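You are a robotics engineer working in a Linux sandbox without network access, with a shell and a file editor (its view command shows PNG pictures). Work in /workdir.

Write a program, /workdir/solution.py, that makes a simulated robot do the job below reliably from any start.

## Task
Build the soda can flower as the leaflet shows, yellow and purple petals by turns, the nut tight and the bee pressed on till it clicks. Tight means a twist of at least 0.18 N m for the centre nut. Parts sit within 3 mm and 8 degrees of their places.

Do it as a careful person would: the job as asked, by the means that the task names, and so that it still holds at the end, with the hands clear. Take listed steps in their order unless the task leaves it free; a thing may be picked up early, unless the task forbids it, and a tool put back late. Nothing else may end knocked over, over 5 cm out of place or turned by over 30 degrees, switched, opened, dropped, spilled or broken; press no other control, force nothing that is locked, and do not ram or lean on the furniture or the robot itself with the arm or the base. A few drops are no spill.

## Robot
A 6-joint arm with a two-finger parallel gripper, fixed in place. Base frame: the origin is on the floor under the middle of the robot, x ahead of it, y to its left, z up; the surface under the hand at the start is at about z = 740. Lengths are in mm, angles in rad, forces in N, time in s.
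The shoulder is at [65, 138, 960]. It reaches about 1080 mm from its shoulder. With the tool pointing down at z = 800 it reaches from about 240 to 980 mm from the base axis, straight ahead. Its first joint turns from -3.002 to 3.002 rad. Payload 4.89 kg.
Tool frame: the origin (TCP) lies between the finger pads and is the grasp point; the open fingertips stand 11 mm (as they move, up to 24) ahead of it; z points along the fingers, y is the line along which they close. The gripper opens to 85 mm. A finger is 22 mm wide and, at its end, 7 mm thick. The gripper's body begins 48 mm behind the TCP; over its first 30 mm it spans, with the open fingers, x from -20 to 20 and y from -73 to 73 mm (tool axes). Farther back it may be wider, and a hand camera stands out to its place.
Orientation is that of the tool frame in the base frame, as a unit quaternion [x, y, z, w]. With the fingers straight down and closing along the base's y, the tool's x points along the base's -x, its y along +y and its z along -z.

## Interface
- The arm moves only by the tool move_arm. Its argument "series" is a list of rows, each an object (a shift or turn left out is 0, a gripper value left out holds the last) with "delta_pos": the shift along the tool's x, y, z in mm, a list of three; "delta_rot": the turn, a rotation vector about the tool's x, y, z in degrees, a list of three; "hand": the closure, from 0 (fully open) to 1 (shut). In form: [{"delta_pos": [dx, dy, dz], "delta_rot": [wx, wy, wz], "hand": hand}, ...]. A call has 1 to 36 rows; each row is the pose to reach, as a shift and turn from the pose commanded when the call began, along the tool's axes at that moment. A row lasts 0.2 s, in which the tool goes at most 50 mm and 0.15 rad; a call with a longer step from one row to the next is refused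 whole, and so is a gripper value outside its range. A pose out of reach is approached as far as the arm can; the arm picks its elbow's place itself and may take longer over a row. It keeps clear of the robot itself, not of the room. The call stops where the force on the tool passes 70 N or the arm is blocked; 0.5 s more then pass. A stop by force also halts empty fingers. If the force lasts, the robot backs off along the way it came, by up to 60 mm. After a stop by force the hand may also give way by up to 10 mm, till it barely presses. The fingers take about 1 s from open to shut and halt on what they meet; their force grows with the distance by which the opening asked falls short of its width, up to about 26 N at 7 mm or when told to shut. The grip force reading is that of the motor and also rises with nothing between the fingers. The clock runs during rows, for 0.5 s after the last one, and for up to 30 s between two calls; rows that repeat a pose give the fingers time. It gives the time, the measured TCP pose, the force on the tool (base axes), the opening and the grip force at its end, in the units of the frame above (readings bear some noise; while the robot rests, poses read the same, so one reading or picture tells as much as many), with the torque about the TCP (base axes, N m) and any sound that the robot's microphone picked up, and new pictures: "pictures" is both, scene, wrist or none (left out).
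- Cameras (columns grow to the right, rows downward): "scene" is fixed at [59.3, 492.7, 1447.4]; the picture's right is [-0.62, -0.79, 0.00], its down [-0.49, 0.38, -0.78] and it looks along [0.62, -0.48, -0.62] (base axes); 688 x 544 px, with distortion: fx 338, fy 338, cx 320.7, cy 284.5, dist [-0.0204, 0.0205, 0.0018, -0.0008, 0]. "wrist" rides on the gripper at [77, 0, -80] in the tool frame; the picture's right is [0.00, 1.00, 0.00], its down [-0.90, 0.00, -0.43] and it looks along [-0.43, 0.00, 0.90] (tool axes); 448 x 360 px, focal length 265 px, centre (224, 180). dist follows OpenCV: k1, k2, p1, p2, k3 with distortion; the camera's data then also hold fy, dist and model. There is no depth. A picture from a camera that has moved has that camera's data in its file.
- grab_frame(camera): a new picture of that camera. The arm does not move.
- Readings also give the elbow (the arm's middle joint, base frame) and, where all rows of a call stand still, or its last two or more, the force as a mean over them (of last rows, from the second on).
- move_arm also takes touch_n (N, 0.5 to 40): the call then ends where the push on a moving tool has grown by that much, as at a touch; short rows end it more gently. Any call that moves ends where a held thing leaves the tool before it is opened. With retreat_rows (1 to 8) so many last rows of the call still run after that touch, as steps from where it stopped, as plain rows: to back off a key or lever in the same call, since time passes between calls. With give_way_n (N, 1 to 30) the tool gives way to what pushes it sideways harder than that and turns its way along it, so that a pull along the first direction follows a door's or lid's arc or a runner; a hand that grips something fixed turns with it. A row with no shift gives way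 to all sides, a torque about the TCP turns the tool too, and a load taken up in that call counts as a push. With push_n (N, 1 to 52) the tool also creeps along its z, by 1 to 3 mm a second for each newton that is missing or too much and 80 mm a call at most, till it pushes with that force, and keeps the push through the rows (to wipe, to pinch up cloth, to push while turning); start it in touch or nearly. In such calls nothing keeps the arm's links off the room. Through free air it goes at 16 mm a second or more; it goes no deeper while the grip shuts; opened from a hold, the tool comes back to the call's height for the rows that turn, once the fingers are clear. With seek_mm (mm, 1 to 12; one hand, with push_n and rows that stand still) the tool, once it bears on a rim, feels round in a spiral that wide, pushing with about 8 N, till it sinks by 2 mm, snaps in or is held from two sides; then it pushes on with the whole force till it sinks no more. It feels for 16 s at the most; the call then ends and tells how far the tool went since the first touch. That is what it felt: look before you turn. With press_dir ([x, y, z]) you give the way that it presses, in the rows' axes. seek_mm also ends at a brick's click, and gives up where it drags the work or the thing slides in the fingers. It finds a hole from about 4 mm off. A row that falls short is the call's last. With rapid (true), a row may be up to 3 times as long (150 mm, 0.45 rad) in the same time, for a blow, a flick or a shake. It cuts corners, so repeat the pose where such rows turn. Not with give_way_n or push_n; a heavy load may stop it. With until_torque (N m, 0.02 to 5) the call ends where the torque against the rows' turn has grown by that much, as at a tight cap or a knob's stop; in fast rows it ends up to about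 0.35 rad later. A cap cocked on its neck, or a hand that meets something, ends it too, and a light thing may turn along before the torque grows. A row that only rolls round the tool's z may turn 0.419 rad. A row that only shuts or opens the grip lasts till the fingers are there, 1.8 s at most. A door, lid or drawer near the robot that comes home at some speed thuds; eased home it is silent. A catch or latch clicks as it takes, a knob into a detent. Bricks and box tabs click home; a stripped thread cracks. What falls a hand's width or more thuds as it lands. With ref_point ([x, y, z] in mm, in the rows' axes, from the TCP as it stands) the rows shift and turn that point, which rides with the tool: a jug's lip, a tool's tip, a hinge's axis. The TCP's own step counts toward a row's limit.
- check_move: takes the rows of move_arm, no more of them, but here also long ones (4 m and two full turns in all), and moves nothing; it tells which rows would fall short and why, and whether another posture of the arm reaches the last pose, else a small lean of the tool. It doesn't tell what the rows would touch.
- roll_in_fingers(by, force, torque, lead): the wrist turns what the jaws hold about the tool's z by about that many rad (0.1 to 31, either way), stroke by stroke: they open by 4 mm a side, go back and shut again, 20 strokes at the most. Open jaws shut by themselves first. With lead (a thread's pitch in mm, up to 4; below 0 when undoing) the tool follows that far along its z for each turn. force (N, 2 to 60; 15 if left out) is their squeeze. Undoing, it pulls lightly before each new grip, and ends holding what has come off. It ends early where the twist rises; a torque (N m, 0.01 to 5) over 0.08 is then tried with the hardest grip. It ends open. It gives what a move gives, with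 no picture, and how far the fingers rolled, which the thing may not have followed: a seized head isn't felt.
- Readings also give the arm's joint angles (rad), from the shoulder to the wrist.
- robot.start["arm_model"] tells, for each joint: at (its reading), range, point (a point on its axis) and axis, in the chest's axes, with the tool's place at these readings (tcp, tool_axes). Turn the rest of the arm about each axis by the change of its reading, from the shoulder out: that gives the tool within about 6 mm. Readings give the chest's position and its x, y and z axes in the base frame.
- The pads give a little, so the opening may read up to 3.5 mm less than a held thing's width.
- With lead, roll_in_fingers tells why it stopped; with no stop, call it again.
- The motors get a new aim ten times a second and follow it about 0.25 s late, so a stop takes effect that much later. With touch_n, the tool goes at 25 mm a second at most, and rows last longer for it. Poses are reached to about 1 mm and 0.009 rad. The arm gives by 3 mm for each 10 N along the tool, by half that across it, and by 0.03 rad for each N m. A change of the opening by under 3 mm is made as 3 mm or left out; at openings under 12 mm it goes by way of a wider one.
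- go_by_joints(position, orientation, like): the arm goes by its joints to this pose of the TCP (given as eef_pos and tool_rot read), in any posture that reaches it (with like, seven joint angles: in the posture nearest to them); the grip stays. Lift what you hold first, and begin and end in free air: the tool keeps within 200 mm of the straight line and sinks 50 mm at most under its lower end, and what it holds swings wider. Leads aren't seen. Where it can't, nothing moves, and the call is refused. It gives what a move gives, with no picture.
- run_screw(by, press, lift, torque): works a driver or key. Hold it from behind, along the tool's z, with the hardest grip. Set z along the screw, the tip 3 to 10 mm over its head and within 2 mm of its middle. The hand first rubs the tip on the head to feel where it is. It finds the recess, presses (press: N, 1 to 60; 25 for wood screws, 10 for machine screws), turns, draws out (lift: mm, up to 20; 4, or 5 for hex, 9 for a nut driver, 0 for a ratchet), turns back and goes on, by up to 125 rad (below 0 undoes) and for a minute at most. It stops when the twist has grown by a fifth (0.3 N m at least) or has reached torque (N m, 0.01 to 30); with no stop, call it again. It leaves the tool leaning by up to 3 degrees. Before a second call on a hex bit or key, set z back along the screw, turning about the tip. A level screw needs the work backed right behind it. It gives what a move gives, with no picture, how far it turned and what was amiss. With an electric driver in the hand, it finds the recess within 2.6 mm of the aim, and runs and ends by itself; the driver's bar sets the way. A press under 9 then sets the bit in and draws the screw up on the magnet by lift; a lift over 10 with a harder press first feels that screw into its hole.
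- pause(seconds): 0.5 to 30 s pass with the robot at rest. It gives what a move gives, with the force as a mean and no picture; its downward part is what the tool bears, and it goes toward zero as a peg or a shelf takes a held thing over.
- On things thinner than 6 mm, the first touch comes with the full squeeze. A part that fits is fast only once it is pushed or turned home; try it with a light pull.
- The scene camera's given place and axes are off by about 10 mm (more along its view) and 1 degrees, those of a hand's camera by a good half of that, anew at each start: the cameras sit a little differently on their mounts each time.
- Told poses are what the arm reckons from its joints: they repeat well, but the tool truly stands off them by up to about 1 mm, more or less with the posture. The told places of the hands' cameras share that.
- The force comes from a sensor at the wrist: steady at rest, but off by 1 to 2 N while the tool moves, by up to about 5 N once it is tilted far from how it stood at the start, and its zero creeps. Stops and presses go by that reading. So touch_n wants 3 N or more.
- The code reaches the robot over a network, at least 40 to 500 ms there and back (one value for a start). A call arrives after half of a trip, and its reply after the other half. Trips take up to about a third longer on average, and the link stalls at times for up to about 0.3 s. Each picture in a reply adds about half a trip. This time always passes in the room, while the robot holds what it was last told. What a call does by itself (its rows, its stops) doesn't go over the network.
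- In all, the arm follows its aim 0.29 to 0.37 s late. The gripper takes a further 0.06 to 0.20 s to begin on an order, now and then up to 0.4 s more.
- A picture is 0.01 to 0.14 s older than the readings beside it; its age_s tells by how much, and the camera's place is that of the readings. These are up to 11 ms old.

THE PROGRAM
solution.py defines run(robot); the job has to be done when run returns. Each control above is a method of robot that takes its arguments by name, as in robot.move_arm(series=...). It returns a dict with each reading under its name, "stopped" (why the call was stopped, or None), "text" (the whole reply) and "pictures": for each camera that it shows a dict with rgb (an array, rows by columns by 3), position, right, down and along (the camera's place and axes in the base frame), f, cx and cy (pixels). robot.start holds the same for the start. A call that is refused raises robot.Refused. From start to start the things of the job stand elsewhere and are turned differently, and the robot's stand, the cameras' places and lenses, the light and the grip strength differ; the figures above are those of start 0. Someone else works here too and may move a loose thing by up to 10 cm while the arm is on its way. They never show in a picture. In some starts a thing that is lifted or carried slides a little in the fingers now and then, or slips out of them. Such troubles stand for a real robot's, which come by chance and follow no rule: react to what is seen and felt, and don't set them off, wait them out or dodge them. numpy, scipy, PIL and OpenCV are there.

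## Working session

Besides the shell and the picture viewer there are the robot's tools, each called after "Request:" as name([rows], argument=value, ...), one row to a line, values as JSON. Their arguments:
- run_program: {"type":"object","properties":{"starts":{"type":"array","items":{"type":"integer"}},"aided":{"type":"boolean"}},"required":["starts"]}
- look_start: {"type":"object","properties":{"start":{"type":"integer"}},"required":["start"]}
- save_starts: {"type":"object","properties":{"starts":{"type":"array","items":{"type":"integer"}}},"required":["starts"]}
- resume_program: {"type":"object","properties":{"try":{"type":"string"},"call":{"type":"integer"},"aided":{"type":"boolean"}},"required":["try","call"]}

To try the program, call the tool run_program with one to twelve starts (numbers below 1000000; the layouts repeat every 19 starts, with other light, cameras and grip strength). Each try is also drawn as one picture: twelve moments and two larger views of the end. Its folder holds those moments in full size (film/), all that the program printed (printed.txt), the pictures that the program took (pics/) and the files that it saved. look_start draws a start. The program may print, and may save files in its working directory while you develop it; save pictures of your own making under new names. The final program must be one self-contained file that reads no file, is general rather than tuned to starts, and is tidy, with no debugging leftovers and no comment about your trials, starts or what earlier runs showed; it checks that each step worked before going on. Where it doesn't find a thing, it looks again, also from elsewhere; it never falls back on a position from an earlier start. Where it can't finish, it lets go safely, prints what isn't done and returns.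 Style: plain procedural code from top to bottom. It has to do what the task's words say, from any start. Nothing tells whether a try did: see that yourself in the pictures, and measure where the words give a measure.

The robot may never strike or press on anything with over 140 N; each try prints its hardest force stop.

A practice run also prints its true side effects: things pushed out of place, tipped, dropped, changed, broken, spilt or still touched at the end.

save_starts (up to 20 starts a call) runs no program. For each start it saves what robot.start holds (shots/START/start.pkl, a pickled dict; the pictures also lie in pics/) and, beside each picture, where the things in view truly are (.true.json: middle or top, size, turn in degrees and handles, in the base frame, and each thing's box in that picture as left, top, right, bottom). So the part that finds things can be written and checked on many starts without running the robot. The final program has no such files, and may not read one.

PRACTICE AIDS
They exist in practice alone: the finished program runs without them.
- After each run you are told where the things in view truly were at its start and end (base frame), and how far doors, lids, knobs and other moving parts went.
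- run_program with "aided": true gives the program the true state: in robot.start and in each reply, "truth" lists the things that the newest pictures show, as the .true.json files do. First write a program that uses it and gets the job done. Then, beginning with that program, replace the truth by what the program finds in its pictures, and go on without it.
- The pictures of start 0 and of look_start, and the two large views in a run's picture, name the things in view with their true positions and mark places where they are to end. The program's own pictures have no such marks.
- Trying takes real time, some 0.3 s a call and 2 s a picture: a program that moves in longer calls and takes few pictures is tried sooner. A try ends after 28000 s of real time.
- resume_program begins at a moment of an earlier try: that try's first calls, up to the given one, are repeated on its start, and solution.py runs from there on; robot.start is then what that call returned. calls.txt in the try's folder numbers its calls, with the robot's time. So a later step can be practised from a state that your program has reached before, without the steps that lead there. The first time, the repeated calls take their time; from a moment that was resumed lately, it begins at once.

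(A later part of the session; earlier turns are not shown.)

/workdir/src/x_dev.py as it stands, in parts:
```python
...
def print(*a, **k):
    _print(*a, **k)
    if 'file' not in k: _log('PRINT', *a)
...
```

```bash
cd /workdir && cat src/70_actions.py
```

```text
# ---------------------------------------------------------------- looking

SURVEY = ([(410, y, -12) for y in (280, 80, -120, -320, -520)] + [(570, y, -12) for y in (-520, -320, -120, 80, 280)]
          + [(690, 280, 3), (700, 80, 3), (700, -120, 3), (690, -320, 3), (660, -520, 8)])
EDGES = ([(270, y, 0.3) for y in (320, 110, -100, -310, -520)] + [(480, -700, -0.3), (760, -680, -0.7)]
         + [(1000, y, -0.7) for y in (-420, -120, 180)] + [(760, 420, -0.4), (480, 420, -0.2)])


def go(pose, gap=None, look=False):
    """Travels to the pose; gives the view from there if asked for."""
    if not travel(pose, gap, look):
        raise Setback("the arm found no way through")
    return take_view(state.reply) if look else None


def look_from(target, towards_eye, distance, gap=85):
    pose = viewpoint(target, towards_eye, distance, gap)
    return [take_view(state.reply)] if pose and travel(pose, gap, look=True) else []


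def rise():
    """Draws the hand back and up, clear of all that is on the table."""
    move(backed(state.aim, 30), step=15)
    if not travel(within_reach((state.aim[0], downward(lean_and_yaw(*state.aim)[1])), 1060)):
        move(within_reach(state.aim, 1060), step=20)


def look_round():
    """Takes pictures of the whole table from above."""
    rise()
    replies = []
    for x, y, pitch in SURVEY:
        R = downward(0, pitch)
        if move((np.array([x, y, 1130.0]) - R @ CAMERA_AT, R), gap=85, look=True):
            replies.append(state.reply)
    if state.tint is None:
        state.tint = table_tint([reply["pictures"]["wrist"]["rgb"] for reply in replies[:10]])
    return [take_view(reply) for reply in replies]


def flower_spheres():
    return np.vstack([np.zeros((0, 4))] + [spheres_of(kind, shifted(pose, state.stand)) for kind, pose in state.built.values()])


def blank_out(view):
    """Marks as hidden what the flower covers in the view."""
    for sphere in flower_spheres():
        depth = (sphere[:3] - view.eye) @ view.axes[:, 2]
        if depth > 40:
            middle = [int(v) for v in project(view, sphere[:3])]
            cv2.circle(view.labels, middle, int(view.f * (sphere[3] + 5) / depth), HIDDEN, -1)
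    return view


def still_needed(kind):
    return NEEDED[kind] - sum(built == kind for built, _ in state.built.values())


def is_missing(kind):
    """Whether a part that could be of this kind is neither built in nor known to lie on the table."""
    def short_of(kinds):
        return sum(map(still_needed, kinds)) > sum(part.kind in kinds or TUMBLED.get(part.kind) == kinds for part in state.loose)

    return kind != "stand" and short_of(TUMBLED.get(kind, (kind,))) and (kind not in PETALS or short_of(PETALS))


def take_stock(views):
    """Finds the loose parts in the views."""
    for view in views:
        blank_out(view)
    state.loose = [part for kind in NEEDED if kind != "stand" and still_needed(kind) > 0
                   for part in find_parts(kind, views, SHAPES[kind].sure)[:still_needed(kind)]]


def is_new(part):
    return all(apart(a, b) > 16 for other in state.loose
               for a, b in [(part.pose[0], other.pose[0]), (middle_of(part.kind, part.pose), middle_of(other.kind, other.pose))])


def look_closer(views):
    """Looks closely at whatever may be a missing part, upright or fallen over."""
    def candidates(views, least):
        parts = [part for kind in filter(is_missing, SHAPES) for part in find_parts(kind, views, least * SHAPES[kind].sure)]
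        return sorted(filter(is_new, parts), key=lambda part: -part.score / SHAPES[part.kind].sure)

    for likely in candidates(views, 0.6)[:8]:
        if is_missing(likely.kind) and is_new(likely):
            middle, away = middle_of(likely.kind, likely.pose), heading(likely.pose[1][:, 2])
            close = [blank_out(view) for side in (-35, 35) for view in look_from(middle, UP + 0.7 * spoke(away + side), 180)]
            state.loose += [part for part in candidates(close, 1) if apart(middle_of(part.kind, part.pose), middle) < 50][:1]


def complete_stock(views):
    """Searches for the parts that the views did not show: fallen over, at the table's edges or under the flower."""
    look_closer(views)
    if any(map(is_missing, SHAPES)):
        sights = [(np.array([x, y, TABLE_Z]), UP + lean * spoke(heading((x, y))), 370) for x, y, lean in EDGES]
        sights += [(state.stand + 90 * spoke(side), UP + 0.9 * spoke(side), 290) for side in range(30, 360, 60)]
        views = views + [view for sight in sights for view in look_from(*sight)]
        take_stock(views)
        look_closer(views)


def get_bearings():
    """Maps the table, calibrates the camera and finds the stand and the parts."""
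    views = look_round()
    for calibrated in (False, True):
        map_table(views)
        stands, hubs = (find_parts(kind, views, 0.3, 4 if calibrated else 1) for kind in ("stand", "hub"))
        if not stands or not hubs:
            raise Setback("the stand or the hub is not in sight")
        state.stand = level(stands[0].pose[0], TABLE_Z)
        take_stock(views)
        map_obstacles()
        if not calibrated:
            middle = hubs[0].pose[0] + HUB_THICK * UP
            close = [view for side in (-90, 0, 90)
                     for view in look_from(middle, UP - 0.45 * spoke(heading(middle) + side), 190)]
            for _ in range(3):
                used, error = calibrate(close + views_of(middle, views, 5), hubs[0])
            yaws = [heading(view.R[:, 0]) for view in used]
            if len(used) < 4 or error > 0.6 or np.linalg.norm(spoke(np.array(yaws)).mean(0)) > 0.92:
                raise Setback("the camera is not calibrated")
            for view in views:
                place_camera(view, state.mount)
    complete_stock(views)
    map_obstacles()
    state.axis = arm_posture(state.stand + 200 * UP, downward())[0] + 18


def unblocked(outline, pose, spheres):
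    """The outline without the points that the spheres hide from the eye."""
    centres = (spheres[:, :3] - pose[0]) @ pose[1]

    def seen(eye):
        points, tangents = outline(eye)
        offsets = centres - points[:, None]
        along = (offsets * unit(eye - points)[:, None]).sum(2)
        free = ~((along > spheres[:, 3]) & ((offsets ** 2).sum(2) - along ** 2 < spheres[:, 3] ** 2)).any(1)
        return points[free], tangents[free]

    return seen


def in_the_way(view):
    """Spheres round all that may hide a part of the flower in this view."""
    held = [spheres_of(state.load.kind, compose((view.p, view.R), state.load.held))] if state.load else []
    return np.vstack([flower_spheres(), *held])


def track_stand(views):
    """Follows the pot and its stem; tells whether the views show them."""
    guess = state.stand, np.eye(3)
    outline = unblocked(lambda eye: joined(stand_outline(eye), stem_outline(eye)), guess, in_the_way(views[0]))
    share, pose = fit_pose(outline, guess, views, [3, 3, 0.3, 0.01, 0.01, 0.01])
    if share > 0.3:
        state.stand = level(pose[0], TABLE_Z)
    return share > 0.3


def set_hub(pose, colours):
    """Notes where the hub is, and the petals in its slots."""
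    state.stand = level(pose[0], TABLE_Z)
    hub = (pose[0][2] - TABLE_Z) * UP, attitude(heading(pose[1][:, 0]))
    state.built = {name: entry for name, entry in state.built.items() if name not in range(10)}
    state.built["hub"] = "hub", hub
    state.built.update({index: (colour, slot_pose(index, hub)) for index, colour in colours.items()})


def track_hub(views):
    """Follows the hub on the stem, and the petals with it; tells whether the views show it."""
    colours = {index: state.built[index][0] for index in range(10) if index in state.built}
    free = [index for index in range(10) if index not in colours]
    p, R = hub_pose()
    spheres = in_the_way(views[-1])
    spheres = spheres[spheres[:, 2] > p[2] + 9]
    fits = []
    for yaw in (0, -4, 4, -8, 8, -12, 12, -16, 16):
        guess = p, turn([0, 0, yaw]) @ R
        outline = unblocked(lambda eye: hub_outline(eye, free), guess, spheres)
        share, pose = fit_pose(outline, guess, views, [3, 3, 0.8, 0.3, 0.3, 3], reaches=(5, 3, 2, 1.5))
        fits.append((share * slot_match(pose, views), pose))
    score, pose = max(fits, key=lambda fit: fit[0])
    if score > 0.33:
        outline = unblocked(lambda eye: raised_hub_outline(eye, free), pose, spheres)
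        _, pose = fit_pose(outline, pose, list(map(without_wood, views)), [1, 1, 0.8, 0.3, 0.3, 1.5], reaches=(2, 1.5, 1.5))
        set_hub(pose, colours)
    return score > 0.33


def count_petals(views):
    """Reads from the views which slots hold which petals; yellow ones count as the even slots."""
    hub, colours = hub_pose(), {}
    for index in range(10):
        seat = compose(slot_pose(index, hub), (0 * UP, attitude(0, 4)))
        score, colour = max((pose_match(SHAPES[colour].marks[:2], seat, views), colour) for colour in PETALS)
        if score > 0.55:
            colours[index] = colour
    if sum(colour != PETALS[index % 2] for index, colour in colours.items()) > len(colours) / 2:
        hub, colours = (hub[0], hub[1] @ attitude(36)), {(index - 1) % 10: colour for index, colour in colours.items()}
    set_hub(hub, colours)


def track_flower(views):
    return track_hub(views) if "hub" in state.built else track_stand(views)


def stem_top(view):
    """Where the stem's end is, by a view from above and by what stands round it."""
    share, pose = fit_pose(stem_outline, (state.stand, np.eye(3)), [view], [1, 1, 0.01, 0.01, 0.01, 0.01], reaches=(3, 2, 1.5))
    seen = share > 0.55 and apart(pose[0], state.stand) < 2
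    return level((pose[0] + state.stand) / 2 if seen else state.stand, STEM_TOP)


def find_flower():
    """Looks for the stand, or the hub once it is on, from two sides."""
    kind = "hub" if "hub" in state.built else "stand"
    target = level(state.stand, 894 if kind == "hub" else 850)
    towards = heading(state.stand)
    views = [view for side in (-50, 50)
             for view in look_from(target, UP - 0.5 * spoke(towards + side), 190 if kind == "hub" else 250)]
    if not views:
        raise Stuck("the stand cannot be looked at")
    if not track_flower(views):
        guesses = [(state.stand + [x, y, 0], np.eye(3)) for x in range(-120, 121, 6) for y in range(-120, 121, 6)]
        state.stand = search_pose(SHAPES["stand"].marks, guesses, views, [3, 3, 0, 0, 0, 0])[1][0]
        if not track_flower(views):
            raise Setback("the " + kind + " is not where it was")
    if kind == "hub":
        count_petals(views)
    return views


def recheck(part, views):
    """Measures a loose part anew in close views."""
    marks = SHAPES[part.kind].marks
    guesses = part.pose, search_pose(marks, [part.pose], views, spread_of(part.kind, 2.3, 3))[1]
    part.score, part.pose = max((measure_part(part.kind, guess, views) for guess in guesses), key=lambda fit: fit[0])
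    if part.score < SHAPES[part.kind].sure * 0.72 or pose_match(marks, part.pose, views[-1:]) < 0.5:
        raise Setback("the " + part.kind + " is not where it was")


def check_hold(part, view):
    """Measures how the part sits in the fingers, unless an earlier view showed that better and it has not slid since."""
    shape, view = SHAPES[part.kind], in_hand(view)
    if part.kind in PETALS:
        outline, spread, view = held_petal_outline, [0.5, 0.3, 0.4, 0.7, 1.5, 3], without_wood(view)
    else:
        outline, spread = shape.outline, [1.5, 0.3, 0.7, 0.3, 1.5, 3 if shape.period else 0.01]
    (p, R), fits = part.gripped, []
    for slide in (0, 2.5, 4.5, 6.5):
        for yaw in (0, -5, 5, -10, 10) if shape.period and part.kind != "bee" else (0,):
            share, pose = fit_pose(outline, (p + slide * UP, R @ attitude(yaw)), [view], spread)
            fits.append((share - 0.005 * abs(yaw) - 0.08 * (slide > 0) - 0.06 * (pose[0][0] - p[0]) ** 2, share, pose))
    _, share, pose = max(fits, key=lambda fit: fit[0])
    if share > part.clearness or share > 0.6 and np.linalg.norm(pose[0] - part.held[0]) > 1.2:
        part.held, part.clearness = pose, share


# ---------------------------------------------------------------- handling

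def grip_pose(part, places):
    grip, _ = choose_grip(part, places)
    if grip is None:
        raise Setback("the " + part.kind + " cannot be gripped where it lies")
    return grip


def pick_up(part, places=None):
    """Looks closely at the part, grips it and lifts it."""
    shape, views = SHAPES[part.kind], []
    grip = grip_pose(part, places)
    if shape.play or part.kind in TUMBLED:
        side = part.pose[1][:, 1] * np.sign((state.aim[0] - part.pose[0]) @ part.pose[1][:, 1])
        side = spoke(heading(part.pose[1][:, 2]) + 35) if part.kind in TUMBLED else side
        views += look_from(middle_of(part.kind, part.pose), UP + 0.8 * side, 170)
    tool = compose(part.pose, grip)
    wide = 60 if shape.play and clearance(backed(tool, 60), 60, scenery(part)) > 0 else shape.opening
    views.append(go(backed(tool, 60), wide, look=True))
    recheck(part, views)
    grip = grip_pose(part, places)
    go(backed(compose(part.pose, grip), 60), shape.opening)
    state.failed.append(compose(part.pose, grip))
    if not move(backed(compose(part.pose, grip), 22), step=20, look=True):
        raise Setback("the hand met something over the " + part.kind)
    recheck(part, views + [take_view(state.reply)])
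    tool = compose(part.pose, grip)
    if not feel(tool) and np.linalg.norm(tool_pose()[0] - tool[0]) > 2:
        raise Setback("the fingers met something at the " + part.kind)
    gap = set_gap(48 if part.kind == "dome" else 0)
    if abs(gap - shape.width) > 2.5:
        set_gap(shape.opening)
        raise Setback("the fingers missed the " + part.kind)
    state.failed.pop()
    p, R = compose(inverse(tool_pose()), part.pose)
    part.held = part.gripped = p - [0, p[1] - inverse(grip)[0][1], 0], R
    part.clearness = 0.3
    state.loose.remove(part)
    state.load = part
    out = part.pose[1][:, 2] if part.kind in PETALS else UP
    if not (move(shifted(state.aim, 16 * out), step=5) and move(within_reach(state.aim, state.aim[0][2] + 30), step=15)):
        raise Setback("the " + part.kind + " did not come along")


def holding_at(pose):
    """The tool pose that holds the load at this pose."""
    return compose(pose, inverse(state.load.held))


def imbalance(index):
    """How lopsided the hub is loaded with one more petal in this slot."""
    return np.linalg.norm(sum(spoke(36 * slot) for slot in range(10) if slot == index or slot in state.built))


def best_place(places, height, drawback=lambda name: 0.0):
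    """Of the named poses the one that the hand reaches with most ease."""
    spheres = scenery()
    options = []
    for name, pose in places:
        last = arm_posture(*holding_at(shifted(pose, height * UP)))[1]
        options.append((abs(last - arm_posture(*state.aim)[1]) / 30 + abs(last) / 60 + 30 * drawback(name), (name, pose)))
    place, _ = roomiest(options, lambda place: place_room(state.load.kind, holding_at(shifted(place[1], height * UP)), spheres))
    if place is None:
        raise Setback("there is no room to place the " + state.load.kind)
    return place


def let_go(gap, clear):
    """Opens the fingers and draws them straight back."""
    set_gap(gap)
    state.load = None
    return move(backed(state.aim, clear), step=8, look=True)


def put_down():
    """Sets the load on the table, the right way up if the hand can hold it so."""
    part = state.load
    pose = resting_place(part)
    if pose is None:
        raise Stuck("there is no room to set the " + part.kind + " down")
    state.failed.append(pose)
    go(holding_at(shifted(pose, 40 * UP)))
    go(holding_at(shifted(pose, 14 * UP)))
    state.failed.pop()
    feel(holding_at(pose), step=3)
    let_go(SHAPES[part.kind].opening, 40)
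    part.pose = shifted(pose, -UP)
    state.loose.append(part)


def show_load(pose):
    """Holds the load at this pose and measures how it sits in the fingers; gives the view."""
    part = state.load
    go(holding_at(pose))
    run_poses([state.aim], look=True)
    if abs(finger_gap() - SHAPES[part.kind].width) > 2.5:
        raise Setback("the " + part.kind + " has slipped in the fingers")
    view = take_view(state.reply)
    check_hold(part, view)
    return view


def line_up(pose, earlier=()):
    """Holds the load at this pose and measures it and the flower, in this view and the earlier ones."""
    views = [*earlier, show_load(pose)]
    if not track_flower(views):
        raise Setback("the flower is not where it was")
    return views


def thread(part, seat, lowest=892.0):
    """Leads the held part down the stem until it is at its seat, the TCP is at its lowest or it meets something."""
    _, (_, R) = best_place(places_for(part.kind), 0)
    ahead, aside = (unit(level(holding_at((UP, R))[1][:, axis], 0)) for axis in (0, 1))
    hole = DOME_HOLE if part.kind == "dome" else 0.0
    back = 62 if part.kind in ("leaves", "calyx", "hub") else 40
    for offset in (0 * ahead, 1.2 * ahead, -1.2 * ahead, aside, -aside, 2.4 * ahead, -2.4 * ahead):
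        top = stem_top(line_up((level(state.stand, STEM_TOP + 22) - back * ahead, R))[0]) + offset
        move(holding_at((top + 14 * UP, R)))
        height = 2.5 + hover(holding_at((top + (2.5 - hole) * UP, R)), part.held[0] + hole * part.held[1][:, 2], 0.25)
        feel(shifted(state.aim, -(height + 6) * UP), step=3, force=7)
        if compose(tool_pose(), part.held)[0][2] + hole < STEM_TOP - 4:
            feel(holding_at((level(top, max(TABLE_Z + seat, lowest - part.held[0][2])), R)), force=6)
            return R
        move(holding_at((top + 14 * UP, R)), step=5)
    raise Setback("the " + part.kind + " did not go onto the stem")


def stack_ring(part, name, seat):
    """Slides a spacer, a collar, the hub or the dome down the stem; the fingers stay above the petals' knobs."""
    R = thread(part, seat + 1.5, 933.5 if name == "dome" else 892)
    state.built[name] = part.kind, (seat * UP, R)
    let_go(SHAPES[part.kind].width + (6 if name == "dome" else 12), STEM_TOP + 35 - state.aim[0][2])


def set_petal(part):
    """Lowers the held petal's tab into a free slot of its colour, without pressing on the hub."""
    index, seat = best_place(places_for(part.kind), 0, imbalance)
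    for angle in (0, -50, 50, 180):
        pose = shifted(seat, 55 * spoke(36 * index + angle + heading(hub_pose()[1][:, 0])) + 62 * UP)
        if part.clearness < 0.75 and place_room(part.kind, holding_at(pose), scenery()) > 5:
            show_load(pose)
    views, across = [], seat[1][:, 1]
    for shift in (45 * UP + 22 * across, 45 * UP - 22 * across, 32 * UP):
        views = line_up(shifted(slot_pose(index, hub_pose()), shift), views)
    if part.clearness < 0.4 or np.linalg.norm(part.held[0] - part.gripped[0]) > 1.3:
        raise Setback("the " + part.kind + " petal has slid in the fingers")
    seat = slot_pose(index, hub_pose())
    height = 13.5 + hover(holding_at(shifted(seat, 13.5 * UP)), part.held[0] + part.held[1] @ TAB_END)
    if not sink(height - 0.9, 2.0):
        move(shifted(state.aim, 20 * UP), step=3)
        raise Setback("the " + part.kind + " petal did not go into its slot")
    state.built[index] = part.kind, shifted(seat, -state.stand)
    let_go(18.5, 30)


def screw_nut(part):
    """Runs the nut down the thread until it is tight."""
    thread(part, SEATS["nut"])
    state.built["nut"] = "nut", (SEATS["nut"] * UP, np.eye(3))
    state.load = None
    slide = part.held[0][2] - part.gripped[0][2]
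    if slide > 1.5:
        set_gap(36)
        feel(backed(state.aim, -slide), step=2)
    for _ in range(6):
        reply = take_reply(state.robot.roll_in_fingers(by=20, force=20, torque=0.22, lead=1.25))
        if "rose to the torque" in (reply["stopped"] or ""):
            break
    else:
        raise Stuck("the nut does not get tight")
    move(backed(state.aim, 45), step=10, look=True)


def press_bee(part):
    """Presses the bee's cap onto the stem's end until it clicks."""
    R = thread(part, SEATS["bee"])
    for _ in range(10):
        move(shifted(state.aim, -2 * UP), step=2)
        if "snap" in state.reply["text"] or "click" in state.reply["text"] or abs(state.reply["wrist_force"][2]) > 45:
            break
    state.built["bee"] = "bee", (SEATS["bee"] * UP, R)
    let_go(SHAPES["bee"].opening, 45)
```

```bash
cd /workdir && cat dev.py | head -60; cat > t45.py <<'E'
import re,sys,glob
for d in sorted(glob.glob('runs/038_start*')):
    L=open(d+'/log.txt').read().split('\n')
    polls=[];out=[]
    for l in L:
        if 'POLL x' in l:
            pet=re.findall(r'([yp])(-?\d+):(\d+)/(\d+)',l)
            hub=re.findall(r'\[\((\[.*?\]), (-?\d+), (\d+)\)',l)
            polls.append((' '.join('%s/%s'%(p[2][1:],p[3]) for p in pet if p[0]=='y'),hub[0][1] if hub else '', 'H' if 'heard' in l else ''))
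        if l.startswith('CYCLE'):
            w=l.split()
            if w[1]=='fail': out.append(l); continue
            ch=len(set(p[0] for p in polls))>1
            out.append('%s s%s dr%s dt%s m%s %s | %s'%(*w[1:6],w[6][0],' > '.join(p[0]+' h'+p[1] for p in polls) if ch else polls[0][0]+' h'+','.join(p[1] for p in polls) if polls else ''))
            polls=[]
    print(d); print('\n'.join(out))
E
python3 t45.py | head -130
```

```text
import glob,sys,time,pickle
for f in sorted(glob.glob('/workdir/src/[0-9]*.py')): exec(compile(open(f).read(),f,'exec'))
from tl import ld,sheet
PAL=np.uint8([(120,150,120),(255,255,255),(160,160,170),(230,180,120),(255,240,0),(0,200,0),(170,0,220),(110,50,20),(255,90,40),(0,0,0),(0,0,120)])
def pal(v):
    l=v.labels; im=PAL[np.log2(np.maximum(l&1023,1)).astype(int)].copy(); im[l&1024>0]//=2; im[l==HIDDEN]=(0,0,120); return im
def load(s,names=None):
    R=[ld(f'/workdir/data/{s}/s{k}.pkl') for k in range(15)]
    state.tint=table_tint([r['pictures']['wrist']['rgb'] for r in R[:10]]); state.mount=np.zeros(6)
    state.shoulder=np.array([60,0,960.])
    return [take_view(r) for r in R]
def rgb(v): return v.smooth.clip(0,255).astype(np.uint8)
def crop(v,p,outl=(),half=60,s=3,img=None):
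    c=project(v,np.array(p,float)); im=cv2.getRectSubPix(rgb(v) if img is None else img,(2*half,2*half),tuple(map(float,c)))
    im=cv2.resize(im,None,fx=s,fy=s,interpolation=cv2.INTER_CUBIC)
    for o,pose in outl:
        for u,w in (project(v,visible_outline(o,pose,v)[0])-c+half)*s-.5: cv2.circle(im,(int(round(u)),int(round(w))),1,(255,0,0),-1)
    return im
def rv(d,n):
    r=ld(f'/workdir/runs/{d.replace("/","_start")}/r{n:03d}.pkl'); r['pictures']['wrist']['rgb']=cv2.imdecode(r['pictures']['wrist']['rgb'],1)
    state.tint,state.mount=(r['tint'] if r['tint'] is not None else rv(d,20 if n<20 else n+3) and state.tint),r['mount']; v=take_view(r); v.n=n; v.truth=r.get('truth',[]); v.rgb=r['pictures']['wrist']['rgb']; return v
import re
def nums(s): return [np.array(list(map(float,g.split()))) for g in re.findall(r'\(([-\d. ]+)\)',s)]
def pose_of(p,e): return p,Rotation.from_euler('ZYX',e,degrees=True).as_matrix()
def holds(d):
    """(n, held before, hub fit) for first in-hand petal views of a run"""
    L=open(f'/workdir/runs/{d.replace("/","_start")}/log.txt').read().split('\n'); out=[]; kind=None; n=0; first=False
    for i,l in enumerate(L):
        if l.startswith(' pick'): kind=l.split()[1]; first=True
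        if l.startswith('    #'): n=int(l.split()[0][1:])
        if l.startswith('  held before') and first:
            first=False; p,e=nums(l); p,R=pose_of(p,e); out.append((kind,n,(p,TOOL_DOWN@R),pose_of(*nums(L[i+3])[:2])))
    return out
def resid(v,points,tangents,reach=3):
    pix,nrm,w=edges_near(v,points,tangents,reach); e=((pix-project(v,points))*nrm).sum(1)
    return np.where((w>0.3)&(labels_at(v,points)!=HIDDEN),e,np.nan),nrm
runs/038_start0
0 s7 dr0 dt-0.9 m1 T | 94/5 94/5 95/1 94/4 95/1 h,,
1 s5 dr0 dt-0.9 m0 T | 94/5 94/5 95/1 94/4 95/1 h,,
2 s3 dr0 dt0 m1 T | 94/5 94/5 95/1 94/4 95/1 h,,
3 s5 dr0 dt0.9 m1 T | 94/5 94/5 95/1 94/4 95/1 h > 96/1 97/2 97/1 94/3 96/1 h > 95/2 94/5 94/5 94/5 93/19 h
4 s3 dr-0.9 dt0 m1 T | 95/2 94/5 94/5 94/5 93/19 h > 95/2 94/5 95/7 95/1 94/16 h > 95/2 94/5 95/6 95/1 94/16 h
5 s5 dr0 dt-0.55 m0 T | 95/2 94/5 95/6 95/1 94/16 h,,
6 s7 dr0 dt0.55 m0 T | 95/2 94/5 95/6 95/1 94/16 h > 95/2 94/5 94/5 95/1 94/16 h > 95/2 94/5 94/5 95/1 94/16 h
7 s9 dr0 dt-0.9 m1 T | 95/2 94/5 94/5 95/1 94/16 h,,
8 s7 dr0 dt0 m0 T | 95/2 94/5 94/5 95/1 94/16 h,,
9 s9 dr0.9 dt0 m0 F | 95/2 94/5 94/5 95/1 94/16 h > 97/3 95/5 91/8 00/2 90/19 h > 95/1 94/5 94/5 95/1 94/16 h
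10 s5 dr-0.9 dt0 m1 T | 95/1 94/5 94/5 95/1 94/16 h > 95/2 94/5 95/1 94/5 h > 95/2 94/5 95/1 94/5 h
11 s7 dr0.9 dt0 m1 T | 95/2 94/5 95/1 94/5 h > 95/1 94/5 95/1 94/5 h > 95/2 94/5 95/1 94/5 h
12 s7 dr0 dt0.55 m1 T | 95/2 94/5 95/1 94/5 h,,
13 s7 dr0 dt0 m1 T | 95/2 94/5 95/1 94/5 h,,
14 s9 dr0 dt0 m1 T | 95/2 94/5 95/1 94/5 h > 94/5 94/5 94/5 94/5 h > 94/5 94/5 94/5 94/5 h
15 s5 dr0.9 dt0 m1 T | 94/5 94/5 94/5 94/5 h,,
16 s9 dr0 dt0.55 m0 T | 94/5 94/5 94/5 94/5 h > 95/1 94/5 94/5 95/6 h > 95/1 94/5 94/5 95/6 h
17 s5 dr0 dt0 m1 T | 95/1 94/5 94/5 95/6 h,,
18 s7 dr0 dt0.55 m0 T | 95/1 94/5 94/5 95/6 h > 94/5 94/5 94/5 94/4 h > 94/5 94/5 94/5 94/4 h
19 s7 dr0 dt0.9 m0 T | 94/5 94/5 94/5 94/4 h > 95/2 94/5 94/6 94/5 h > 95/2 94/5 94/6 94/5 h
20 s9 dr0 dt0.55 m0 F | 95/2 94/5 94/6 94/5 h > 97/3 90/8 99/4 90/8 h > 95/2 94/5 94/5 94/5 h
21 s5 dr0.9 dt0 m1 T | 95/2 94/5 94/5 94/5 h > 95/2 94/5 95/2 94/5 h > 95/2 94/5 95/2 94/5 h
runs/038_start12
0 s7 dr0 dt-0.55 m0 T | 94/5 95/1 95/1 95/1 95/1 h > 08/90 94/5 95/1 94/5 h > 08/90 94/5 95/1 94/5 h
1 s9 dr0 dt-0.55 m1 T | 08/90 94/5 95/1 94/5 h > 07/90 95/6 94/5 94/5 h > 07/90 95/6 94/5 94/5 h
2 s1 dr0 dt-0.9 m1 T | 07/90 95/6 94/5 94/5 h > 07/90 94/5 94/6 h > 07/90 94/5 94/6 h
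3 s1 dr-0.9 dt0 m1 T | 07/90 94/5 94/6 h > 07/90 94/5 95/2 h > 07/90 94/5 95/1 h
4 s1 dr0.9 dt0 m0 T | 07/90 94/5 95/1 h > 08/90 94/5 95/1 h > 08/90 94/5 95/1 h
5 s9 dr0 dt-0.55 m1 T | 08/90 94/5 95/1 h > 07/90 94/5 95/1 h > 07/90 94/5 95/1 h
6 s1 dr0 dt0.55 m0 T | 07/90 94/5 95/1 h > 07/90 94/5 95/2 h > 07/90 94/5 95/2 h
7 s1 dr0 dt0.9 m1 T | 07/90 94/5 95/2 h > 08/90 94/5 95/1 h > 07/90 94/5 95/2 h
8 s9 dr0 dt-0.9 m1 T | 07/90 94/5 95/2 h > 07/90 94/5 94/5 h > 08/90 94/5 94/5 h
9 s3 dr0 dt0.55 m0 T | 08/90 94/5 94/5 h > 07/90 94/5 94/5 h > 07/90 94/5 94/5 h
10 s3 dr0 dt0.55 m0 T | 07/90 94/5 94/5 h,,
11 s1 dr0 dt0 m1 T | 07/90 94/5 94/5 h,,
12 s5 dr-0.9 dt0 m0 F | 09/102 94/5 94/7 h > 09/103 94/5 97/5 h > 08/93 94/5 94/3 h
13 s5 dr0 dt-0.55 m1 T | 09/97 94/5 94/5 h > 09/101 94/5 94/7 h > 07/90 94/5 94/7 h
14 s1 dr0 dt0.55 m0 T | 07/90 94/5 94/7 h,,
15 s1 dr0 dt-0.55 m0 T | 07/90 94/5 94/7 h,,
16 s5 dr0 dt-0.55 m1 T | 07/90 94/5 94/7 h,,
17 s5 dr0 dt-0.55 m0 T | 07/90 94/5 94/7 h,,
18 s5 dr0 dt0.55 m1 T | 07/90 94/5 94/7 h > 07/90 94/5 94/7 h > 07/90 94/5 94/6 h
19 s3 dr0 dt0.9 m0 T | 07/90 94/5 94/6 h > 07/84 94/5 94/5 h > 07/90 94/5 94/5 h
20 s1 dr0 dt-0.9 m0 T | 07/90 94/5 94/5 h > 08/90 93/5 94/4 h > 07/90 94/5 94/5 h
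21 s9 dr0.9 dt0 m1 T | 07/90 94/5 94/5 h > 08/91 93/5 95/2 h > 08/90 94/5 95/1 h
runs/038_start13
0 s9 dr0.9 dt0 m1 T | 95/1 95/1 95/1 95/1 95/1 h,,
1 s3 dr0 dt-0.55 m1 T | 95/1 95/1 95/1 95/1 95/1 h > 97/1 95/2 96/1 95/4 95/3 h > 93/5 01/6 96/9 11/48 h
2 s3 dr0.9 dt0 m0 T | 94/5 94/5 h,,
3 s5 dr0 dt-0.55 m1 T | 94/5 94/5 h > 94/5 95/1 h > 94/5 95/1 h
4 s5 dr0 dt0.55 m0 T | 94/5 95/1 h,,
5 s1 dr0 dt0 m0 T | 94/5 95/1 h,,
6 s5 dr0 dt0.9 m0 T | 94/5 95/1 h,,
7 s5 dr0 dt0.55 m1 T | 94/5 95/1 h,,
8 s9 dr0.9 dt0 m0 T | 94/5 95/1 h,,
9 s5 dr0 dt-0.55 m0 T | 94/5 95/1 h > 94/5 94/5 h > 94/5 94/5 h
10 s7 dr0 dt0.55 m1 T | 94/5 94/5 h,,
11 s7 dr0 dt0.55 m1 T | 94/5 94/5 h,,
12 s7 dr0 dt-0.9 m1 T | 94/5 94/5 h > 96/1 95/2 h > 95/13 94/5 h
13 s3 dr0 dt0.55 m1 T | 95/13 94/5 h,,
14 s3 dr0.9 dt0 m1 T | 95/13 94/5 h,,
15 s5 dr0 dt0 m0 T | 95/13 94/5 h,,
16 s5 dr0 dt0 m1 T | 95/13 94/5 h,,
17 s3 dr0.9 dt0 m1 T | 95/13 94/5 h > 95/13 94/5 h > 95/12 94/5 h
18 s5 dr0 dt-0.55 m1 T | 95/12 94/5 h,,
19 s5 dr0.9 dt0 m1 T | 95/12 94/5 h,,
20 s3 dr0 dt0 m0 T | 95/12 94/5 h,,
21 s3 dr0 dt-0.55 m1 T | 95/12 94/5 h,,
runs/038_start24
0 s1 dr0 dt0.9 m1 T | 95/1 95/1 95/1 94/5 94/5 h > 93/5 97/1 95/2 94/5 h > 94/4 97/2 99/5 96/2 h
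1 s3 dr0 dt-0.9 m0 F | 10/163 95/7 94/5 h > 09/160 97/8 90/8 h > 10/162 95/7 94/5 h
2 s3 dr0 dt-0.9 m0 T | 10/162 95/7 94/5 h > 10/162 95/7 94/5 h > 10/163 95/7 94/5 h
3 s3 dr-0.9 dt0 m0 F | 10/163 95/7 94/5 h > 08/159 97/7 90/8 h > 10/162 94/5 93/6 h
4 s7 dr0.9 dt0 m0 F | 10/162 94/5 93/6 h > 10/163 95/4 94/6 h > 10/163 94/5 94/5 h
5 s5 dr0 dt-0.55 m1 F | 11/164 98/2 92/12 h > 12/166 99/1 92/12 h > 11/165 99/2 92/12 h
6 s5 dr0 dt-0.9 m0 F | 15/158 00/0 89/9 h > 15/159 00/0 89/9 h > 14/161 99/1 90/9 h
7 s7 dr-0.9 dt0 m1 T | 07/179 95/4 93/5 h > 07/179 94/5 93/5 h > 07/179 94/5 93/5 h
8 s7 dr0.9 dt0 m1 T | 07/179 94/5 93/5 h > 10/176 96/5 96/5 h > 08/179 94/5 94/5 h
runs/038_start29
0 s9 dr-0.9 dt0 m0 T | 95/1 95/2 95/1 95/1 94/5 h > 94/5 10/90 94/5 94/6 h > 94/5 10/90 94/5 94/6 h
1 s5 dr0 dt0 m1 T | 94/5 10/90 94/5 94/6 h > 94/5 10/90 94/5 94/5 h > 94/5 10/90 94/5 94/5 h
2 s7 dr0.9 dt0 m0 F | 95/5 98/57 92/7 97/3 h > 96/4 97/57 91/8 98/2 h > 94/5 03/68 94/5 94/5 h
3 s7 dr0 dt-0.55 m0 F | 95/5 98/56 93/3 97/3 h > 96/5 97/57 93/4 98/2 h > 94/5 04/73 95/2 94/5 h
4 s9 dr0 dt0 m0 T | 94/5 04/73 95/2 94/5 h,,
5 s7 dr0 dt0 m1 F | 95/4 98/56 94/2 95/4 h > 97/6 96/58 91/6 00/2 h > 94/5 99/58 94/3 96/4 h
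6 s5 dr0 dt0 m1 T | 94/5 07/90 95/2 94/5 h,,
7 s1 dr-0.9 dt0 m1 T | 94/5 07/90 95/2 94/5 h > 94/5 07/90 95/1 94/5 h > 94/5 07/90 95/1 94/5 h
8 s1 dr0 dt0.55 m0 T | 94/5 07/90 95/1 94/5 h,,
9 s9 dr0 dt0.9 m0 T | 94/5 07/90 95/1 94/5 h,,
10 s5 dr-0.9 dt0 m0 T | 94/5 07/90 95/1 94/5 h > 94/5 07/90 94/5 94/6 h > 94/5 07/90 94/5 94/6 h
11 s3 dr0 dt0 m0 T | 94/5 07/90 94/5 94/6 h,,
12 s3 dr0 dt0 m1 T | 94/5 07/90 94/5 94/6 h > 94/5 07/90 94/5 94/5 h > 94/5 07/90 94/5 94/5 h
13 s7 dr0 dt0 m1 F | 96/4 98/66 90/8 99/2 h > 96/5 96/71 90/9 00/2 h > 94/5 01/63 93/5 94/5 h
14 s9 dr0 dt-0.55 m1 T | 94/5 06/90 93/5 94/5 h > 90/8 06/94 90/9 96/4 h > 94/5 06/90 94/5 94/5 h
15 s5 dr0.9 dt0 m1 T | 94/5 06/90 94/5 94/5 h > 00/1 05/86 96/6 95/6 h > 94/5 06/90 94/5 94/5 h
16 s5 dr0 dt-0.55 m1 T | 94/5 06/90 94/5 94/5 h > 00/1 05/86 96/6 95/6 h > 94/5 06/90 94/5 94/5 h
17 s3 dr0 dt0.55 m1 T | 94/5 06/90 94/5 94/5 h > 96/5 10/88 00/2 90/10 h > 94/4 07/90 94/5 95/6 h
18 s9 dr0 dt0.55 m1 T | 94/4 07/90 94/5 95/6 h > 91/7 06/94 89/9 98/5 h > 94/4 07/90 94/5 95/6 h
19 s7 dr0 dt0 m0 F | 94/4 03/73 95/1 94/5 h > 96/5 02/79 92/5 99/1 h > 94/4 06/85 95/2 94/5 h
20 s7 dr0 dt-0.9 m1 T | 97/5 03/90 92/5 99/2 h > 97/5 03/91 91/8 99/2 h > 94/5 06/90 93/5 94/5 h
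21 s3 dr-0.9 dt0 m0 F | 94/5 06/90 93/5 94/5 h > 94/5 10/88 99/2 90/8 h > 94/5 07/90 94/5 94/5 h
runs/038_start31
0 s3 dr0 dt-0.9 m0 T | 95/1 95/1 95/1 94/5 95/1 h > 96/1 96/3 96/1 h > 94/5 94/5 94/4 h
1 s3 dr0.9 dt0 m1 T | 94/5 94/5 94/4 h > 94/5 94/5 94/5 h > 94/5 94/5 94/5 h
2 s7 dr0 dt0 m0 T | 94/5 94/5 94/5 h,,
3 s1 dr0 dt0 m1 T | 94/5 94/5 94/5 h > 94/5 94/5 h > 94/5 94/5 h
4 s7 dr0 dt0.9 m1 T | 94/5 94/5 h > 95/6 89/8 h > 94/5 94/5 h
runs/038_start4
0 s7 dr0 dt0.55 m0 T | 95/1 95/1 95/1 94/5 95/1 h > 94/5 94/5 94/5 94/5 h > 94/5 94/5 94/5 94/5 h
1 s3 dr0 dt0 m0 T | 94/5 94/5 94/5 94/5 h,,
2 s1 dr0 dt0.9 m1 T | 94/5 94/5 94/5 94/5 h > 95/3 97/3 96/3 97/3 h > 94/5 94/5 94/5 h
3 s1 dr0 dt0 m0 T | 94/5 94/5 94/5 h,,
4 s9 dr0 dt0 m0 T | 94/5 94/5 94/5 h,,
5 s9 dr-0.9 dt0 m1 T | 94/5 94/5 94/5 h > 94/6 94/5 93/5 h > 94/6 94/5 94/5 h
6 s7 dr0 dt0 m1 T | 94/6 94/5 94/5 h,,
7 s7 dr0.9 dt0 m1 T | 94/6 94/5 94/5 h > 94/5 94/5 94/5 h > 94/5 94/5 94/5 h
8 s7 dr0 dt0.55 m1 T | 94/5 94/5 94/5 h,,
9 s7 dr0 dt0 m0 T | 94/5 94/5 94/5 h,,
10 s9 dr0 dt0 m1 T | 94/5 94/5 94/5 h > 95/8 95/6 95/9 h > 95/8 95/6 95/9 h
11 s1 dr-0.9 dt0 m0 F | 95/8 95/6 95/9 h > 92/10 96/7 93/12 h > 95/7 95/6 95/9 h
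12 s9 dr-0.9 dt0 m1 T | 95/7 95/6 95/9 h > 94/5 94/6 h > 94/5 94/6 h
13 s9 dr0 dt0.9 m0 T | 94/5 94/6 h,,
14 s9 dr0 dt0.55 m0 T | 94/5 94/6 h > 94/5 94/5 h > 94/5 94/5 h
15 s1 dr0.9 dt0 m0 T | 94/5 94/5 h > 93/5 93/5 h > 93/5 93/5 h
16 s9 dr0 dt-0.9 m0 F | 93/5 93/5 h > 95/5 90/8 h > 94/5 94/5 h
17 s9 dr0 dt0 m1 T | 94/5 94/5 h > 94/5 93/5 h > 94/5 94/5 h
18 s1 dr0 dt-0.55 m1 T | 94/5 94/5 h,,
19 s5 dr0 dt0 m1 T | 94/5 94/5 h,,
20 s1 dr0.9 dt0 m1 T | 94/5 94/5 h > 93/5 93/6 h > 93/5 93/6 hException ignored on flushing sys.stdout:
BrokenPipeError: [Errno 32] Broken pipe
```

```bash
cd /workdir && cat > t46.py <<'E'
import re,sys,glob,collections
import numpy as np
rows=[]
for d in sorted(glob.glob('runs/038_start*')):
    L=open(d+'/log.txt').read().split('\n')
    polls=[]
    for l in L:
        if 'POLL x' in l:
            polls.append([(int(y),int(z),int(t)) for c,y,z,t in re.findall(r'([yp])(-?\d+):(\d+)/(\d+)',l) if c=='y'])
        if l.startswith('CYCLE') and 'fail' not in l:
            w=l.split(); A,B,C=polls; polls=[]
            clean=all(893<=z<=896 and t<=7 for y,z,t in A)
            seated=lambda P:[p for p in P if 889<=p[1]<=901 and p[2]<=12]
            lost=[p for p in seated(A) if not any(abs((p[0]-q[0]+180)%360-180)<14 for q in seated(C))]
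            ch=[a[1:] for a in A]!=[b[1:] for b in B] or [a[1:] for a in A]!=[b[1:] for b in C]
            chy=A!=B or A!=C
            rows.append((d[-2:],int(w[1]),float(w[3]),float(w[4]),int(w[5]),w[6]=='True',clean,len(seated(A)),sum(p[2]<=2 for p in seated(A)),ch,chy,lost))
            if lost and clean: print(d[5:],w[1:],'A',A,'lost',lost)
for key,name in ((lambda r:(r[2],r[3]),'offset'),(lambda r:r[4],'mode'),(lambda r:r[7],'n'),(lambda r:r[8],'n upright')):
    T=collections.defaultdict(lambda:[0,0,0,0])
    for r in rows:
        if r[6]: t=T[key(r)]; t[0]+=1; t[1]+=r[9]; t[2]+=r[10]; t[3]+=bool(r[11])
    print(name); 
    for k in sorted(T): print('  ',k,'n,changed,changed yaw,lost',T[k])
E
python3 t46.py
```

```text
038_start0 ['3', '5', '0', '0.9', '1', 'True'] A [(-104, 894, 5), (112, 894, 5), (-31, 895, 1), (-178, 894, 4), (40, 895, 1)] lost [(40, 895, 1)]
038_start12 ['0', '7', '0', '-0.55', '0', 'True'] A [(-173, 894, 5), (43, 895, 1), (-101, 895, 1), (-30, 895, 1), (115, 895, 1)] lost [(-173, 894, 5), (-30, 895, 1)]
038_start13 ['1', '3', '0', '-0.55', '1', 'True'] A [(-113, 895, 1), (102, 895, 1), (-42, 895, 1), (176, 895, 1), (31, 895, 1)] lost [(-113, 895, 1), (31, 895, 1)]
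038_start13 ['12', '7', '0', '-0.9', '1', 'True'] A [(98, 894, 5), (-46, 894, 5)] lost [(98, 894, 5)]
038_start24 ['0', '1', '0', '0.9', '1', 'True'] A [(74, 895, 1), (-142, 895, 1), (1, 895, 1), (146, 894, 5), (-70, 894, 5)] lost [(-70, 894, 5)]
038_start29 ['0', '9', '-0.9', '0', '0', 'True'] A [(36, 895, 1), (-108, 895, 2), (180, 895, 1), (-36, 895, 1), (108, 894, 5)] lost [(-108, 895, 2), (180, 895, 1)]
038_start31 ['0', '3', '0', '-0.9', '0', 'True'] A [(148, 895, 1), (5, 895, 1), (-138, 895, 1), (-66, 894, 5), (80, 895, 1)] lost [(148, 895, 1), (-138, 895, 1)]
038_start31 ['3', '1', '0', '0', '1', 'True'] A [(4, 894, 5), (-67, 894, 5), (77, 894, 5)] lost [(77, 894, 5)]
038_start4 ['0', '7', '0', '0.55', '0', 'True'] A [(101, 895, 1), (-43, 895, 1), (173, 895, 1), (-114, 894, 5), (30, 895, 1)] lost [(-114, 894, 5)]
038_start4 ['2', '1', '0', '0.9', '1', 'True'] A [(102, 894, 5), (-41, 894, 5), (174, 894, 5), (30, 894, 5)] lost [(-41, 894, 5)]
038_start44 ['0', '9', '-0.9', '0', '1', 'True'] A [(132, 894, 5), (-11, 894, 4), (-156, 894, 6), (59, 894, 5), (-84, 894, 5)] lost [(132, 894, 5), (-11, 894, 4), (59, 894, 5)]
038_start44 ['10', '1', '0', '0', '0', 'True'] A [(-159, 894, 5), (59, 894, 4), (-86, 894, 5)] lost [(-86, 894, 5)]
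038_start44 ['12', '9', '0', '0.55', '1', 'True'] A [(-160, 894, 5), (56, 894, 5)] lost [(56, 894, 5)]
038_start53 ['2', '5', '0', '-0.55', '1', 'True'] A [(110, 894, 5), (-107, 895, 1), (-36, 895, 1), (-179, 895, 1), (38, 895, 1)] lost [(110, 894, 5), (-107, 895, 1), (-179, 895, 1)]
offset
   (-0.9, 0.0) n,changed,changed yaw,lost [8, 8, 8, 2]
   (0.0, -0.9) n,changed,changed yaw,lost [9, 5, 8, 2]
   (0.0, -0.55) n,changed,changed yaw,lost [8, 6, 6, 3]
   (0.0, 0.0) n,changed,changed yaw,lost [25, 10, 15, 2]
   (0.0, 0.55) n,changed,changed yaw,lost [16, 8, 14, 2]
   (0.0, 0.9) n,changed,changed yaw,lost [11, 6, 10, 3]
   (0.9, 0.0) n,changed,changed yaw,lost [11, 7, 8, 0]
mode
   0 n,changed,changed yaw,lost [40, 26, 32, 5]
   1 n,changed,changed yaw,lost [48, 24, 37, 9]
n
   2 n,changed,changed yaw,lost [42, 21, 34, 2]
   3 n,changed,changed yaw,lost [18, 11, 12, 2]
   4 n,changed,changed yaw,lost [13, 8, 10, 1]
   5 n,changed,changed yaw,lost [15, 10, 13, 9]
n upright
   0 n,changed,changed yaw,lost [60, 35, 47, 6]
   1 n,changed,changed yaw,lost [10, 4, 6, 0]
   2 n,changed,changed yaw,lost [8, 3, 7, 1]
   3 n,changed,changed yaw,lost [1, 1, 1, 1]
   4 n,changed,changed yaw,lost [7, 6, 7, 5]
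   5 n,changed,changed yaw,lost [2, 1, 1, 1]
```

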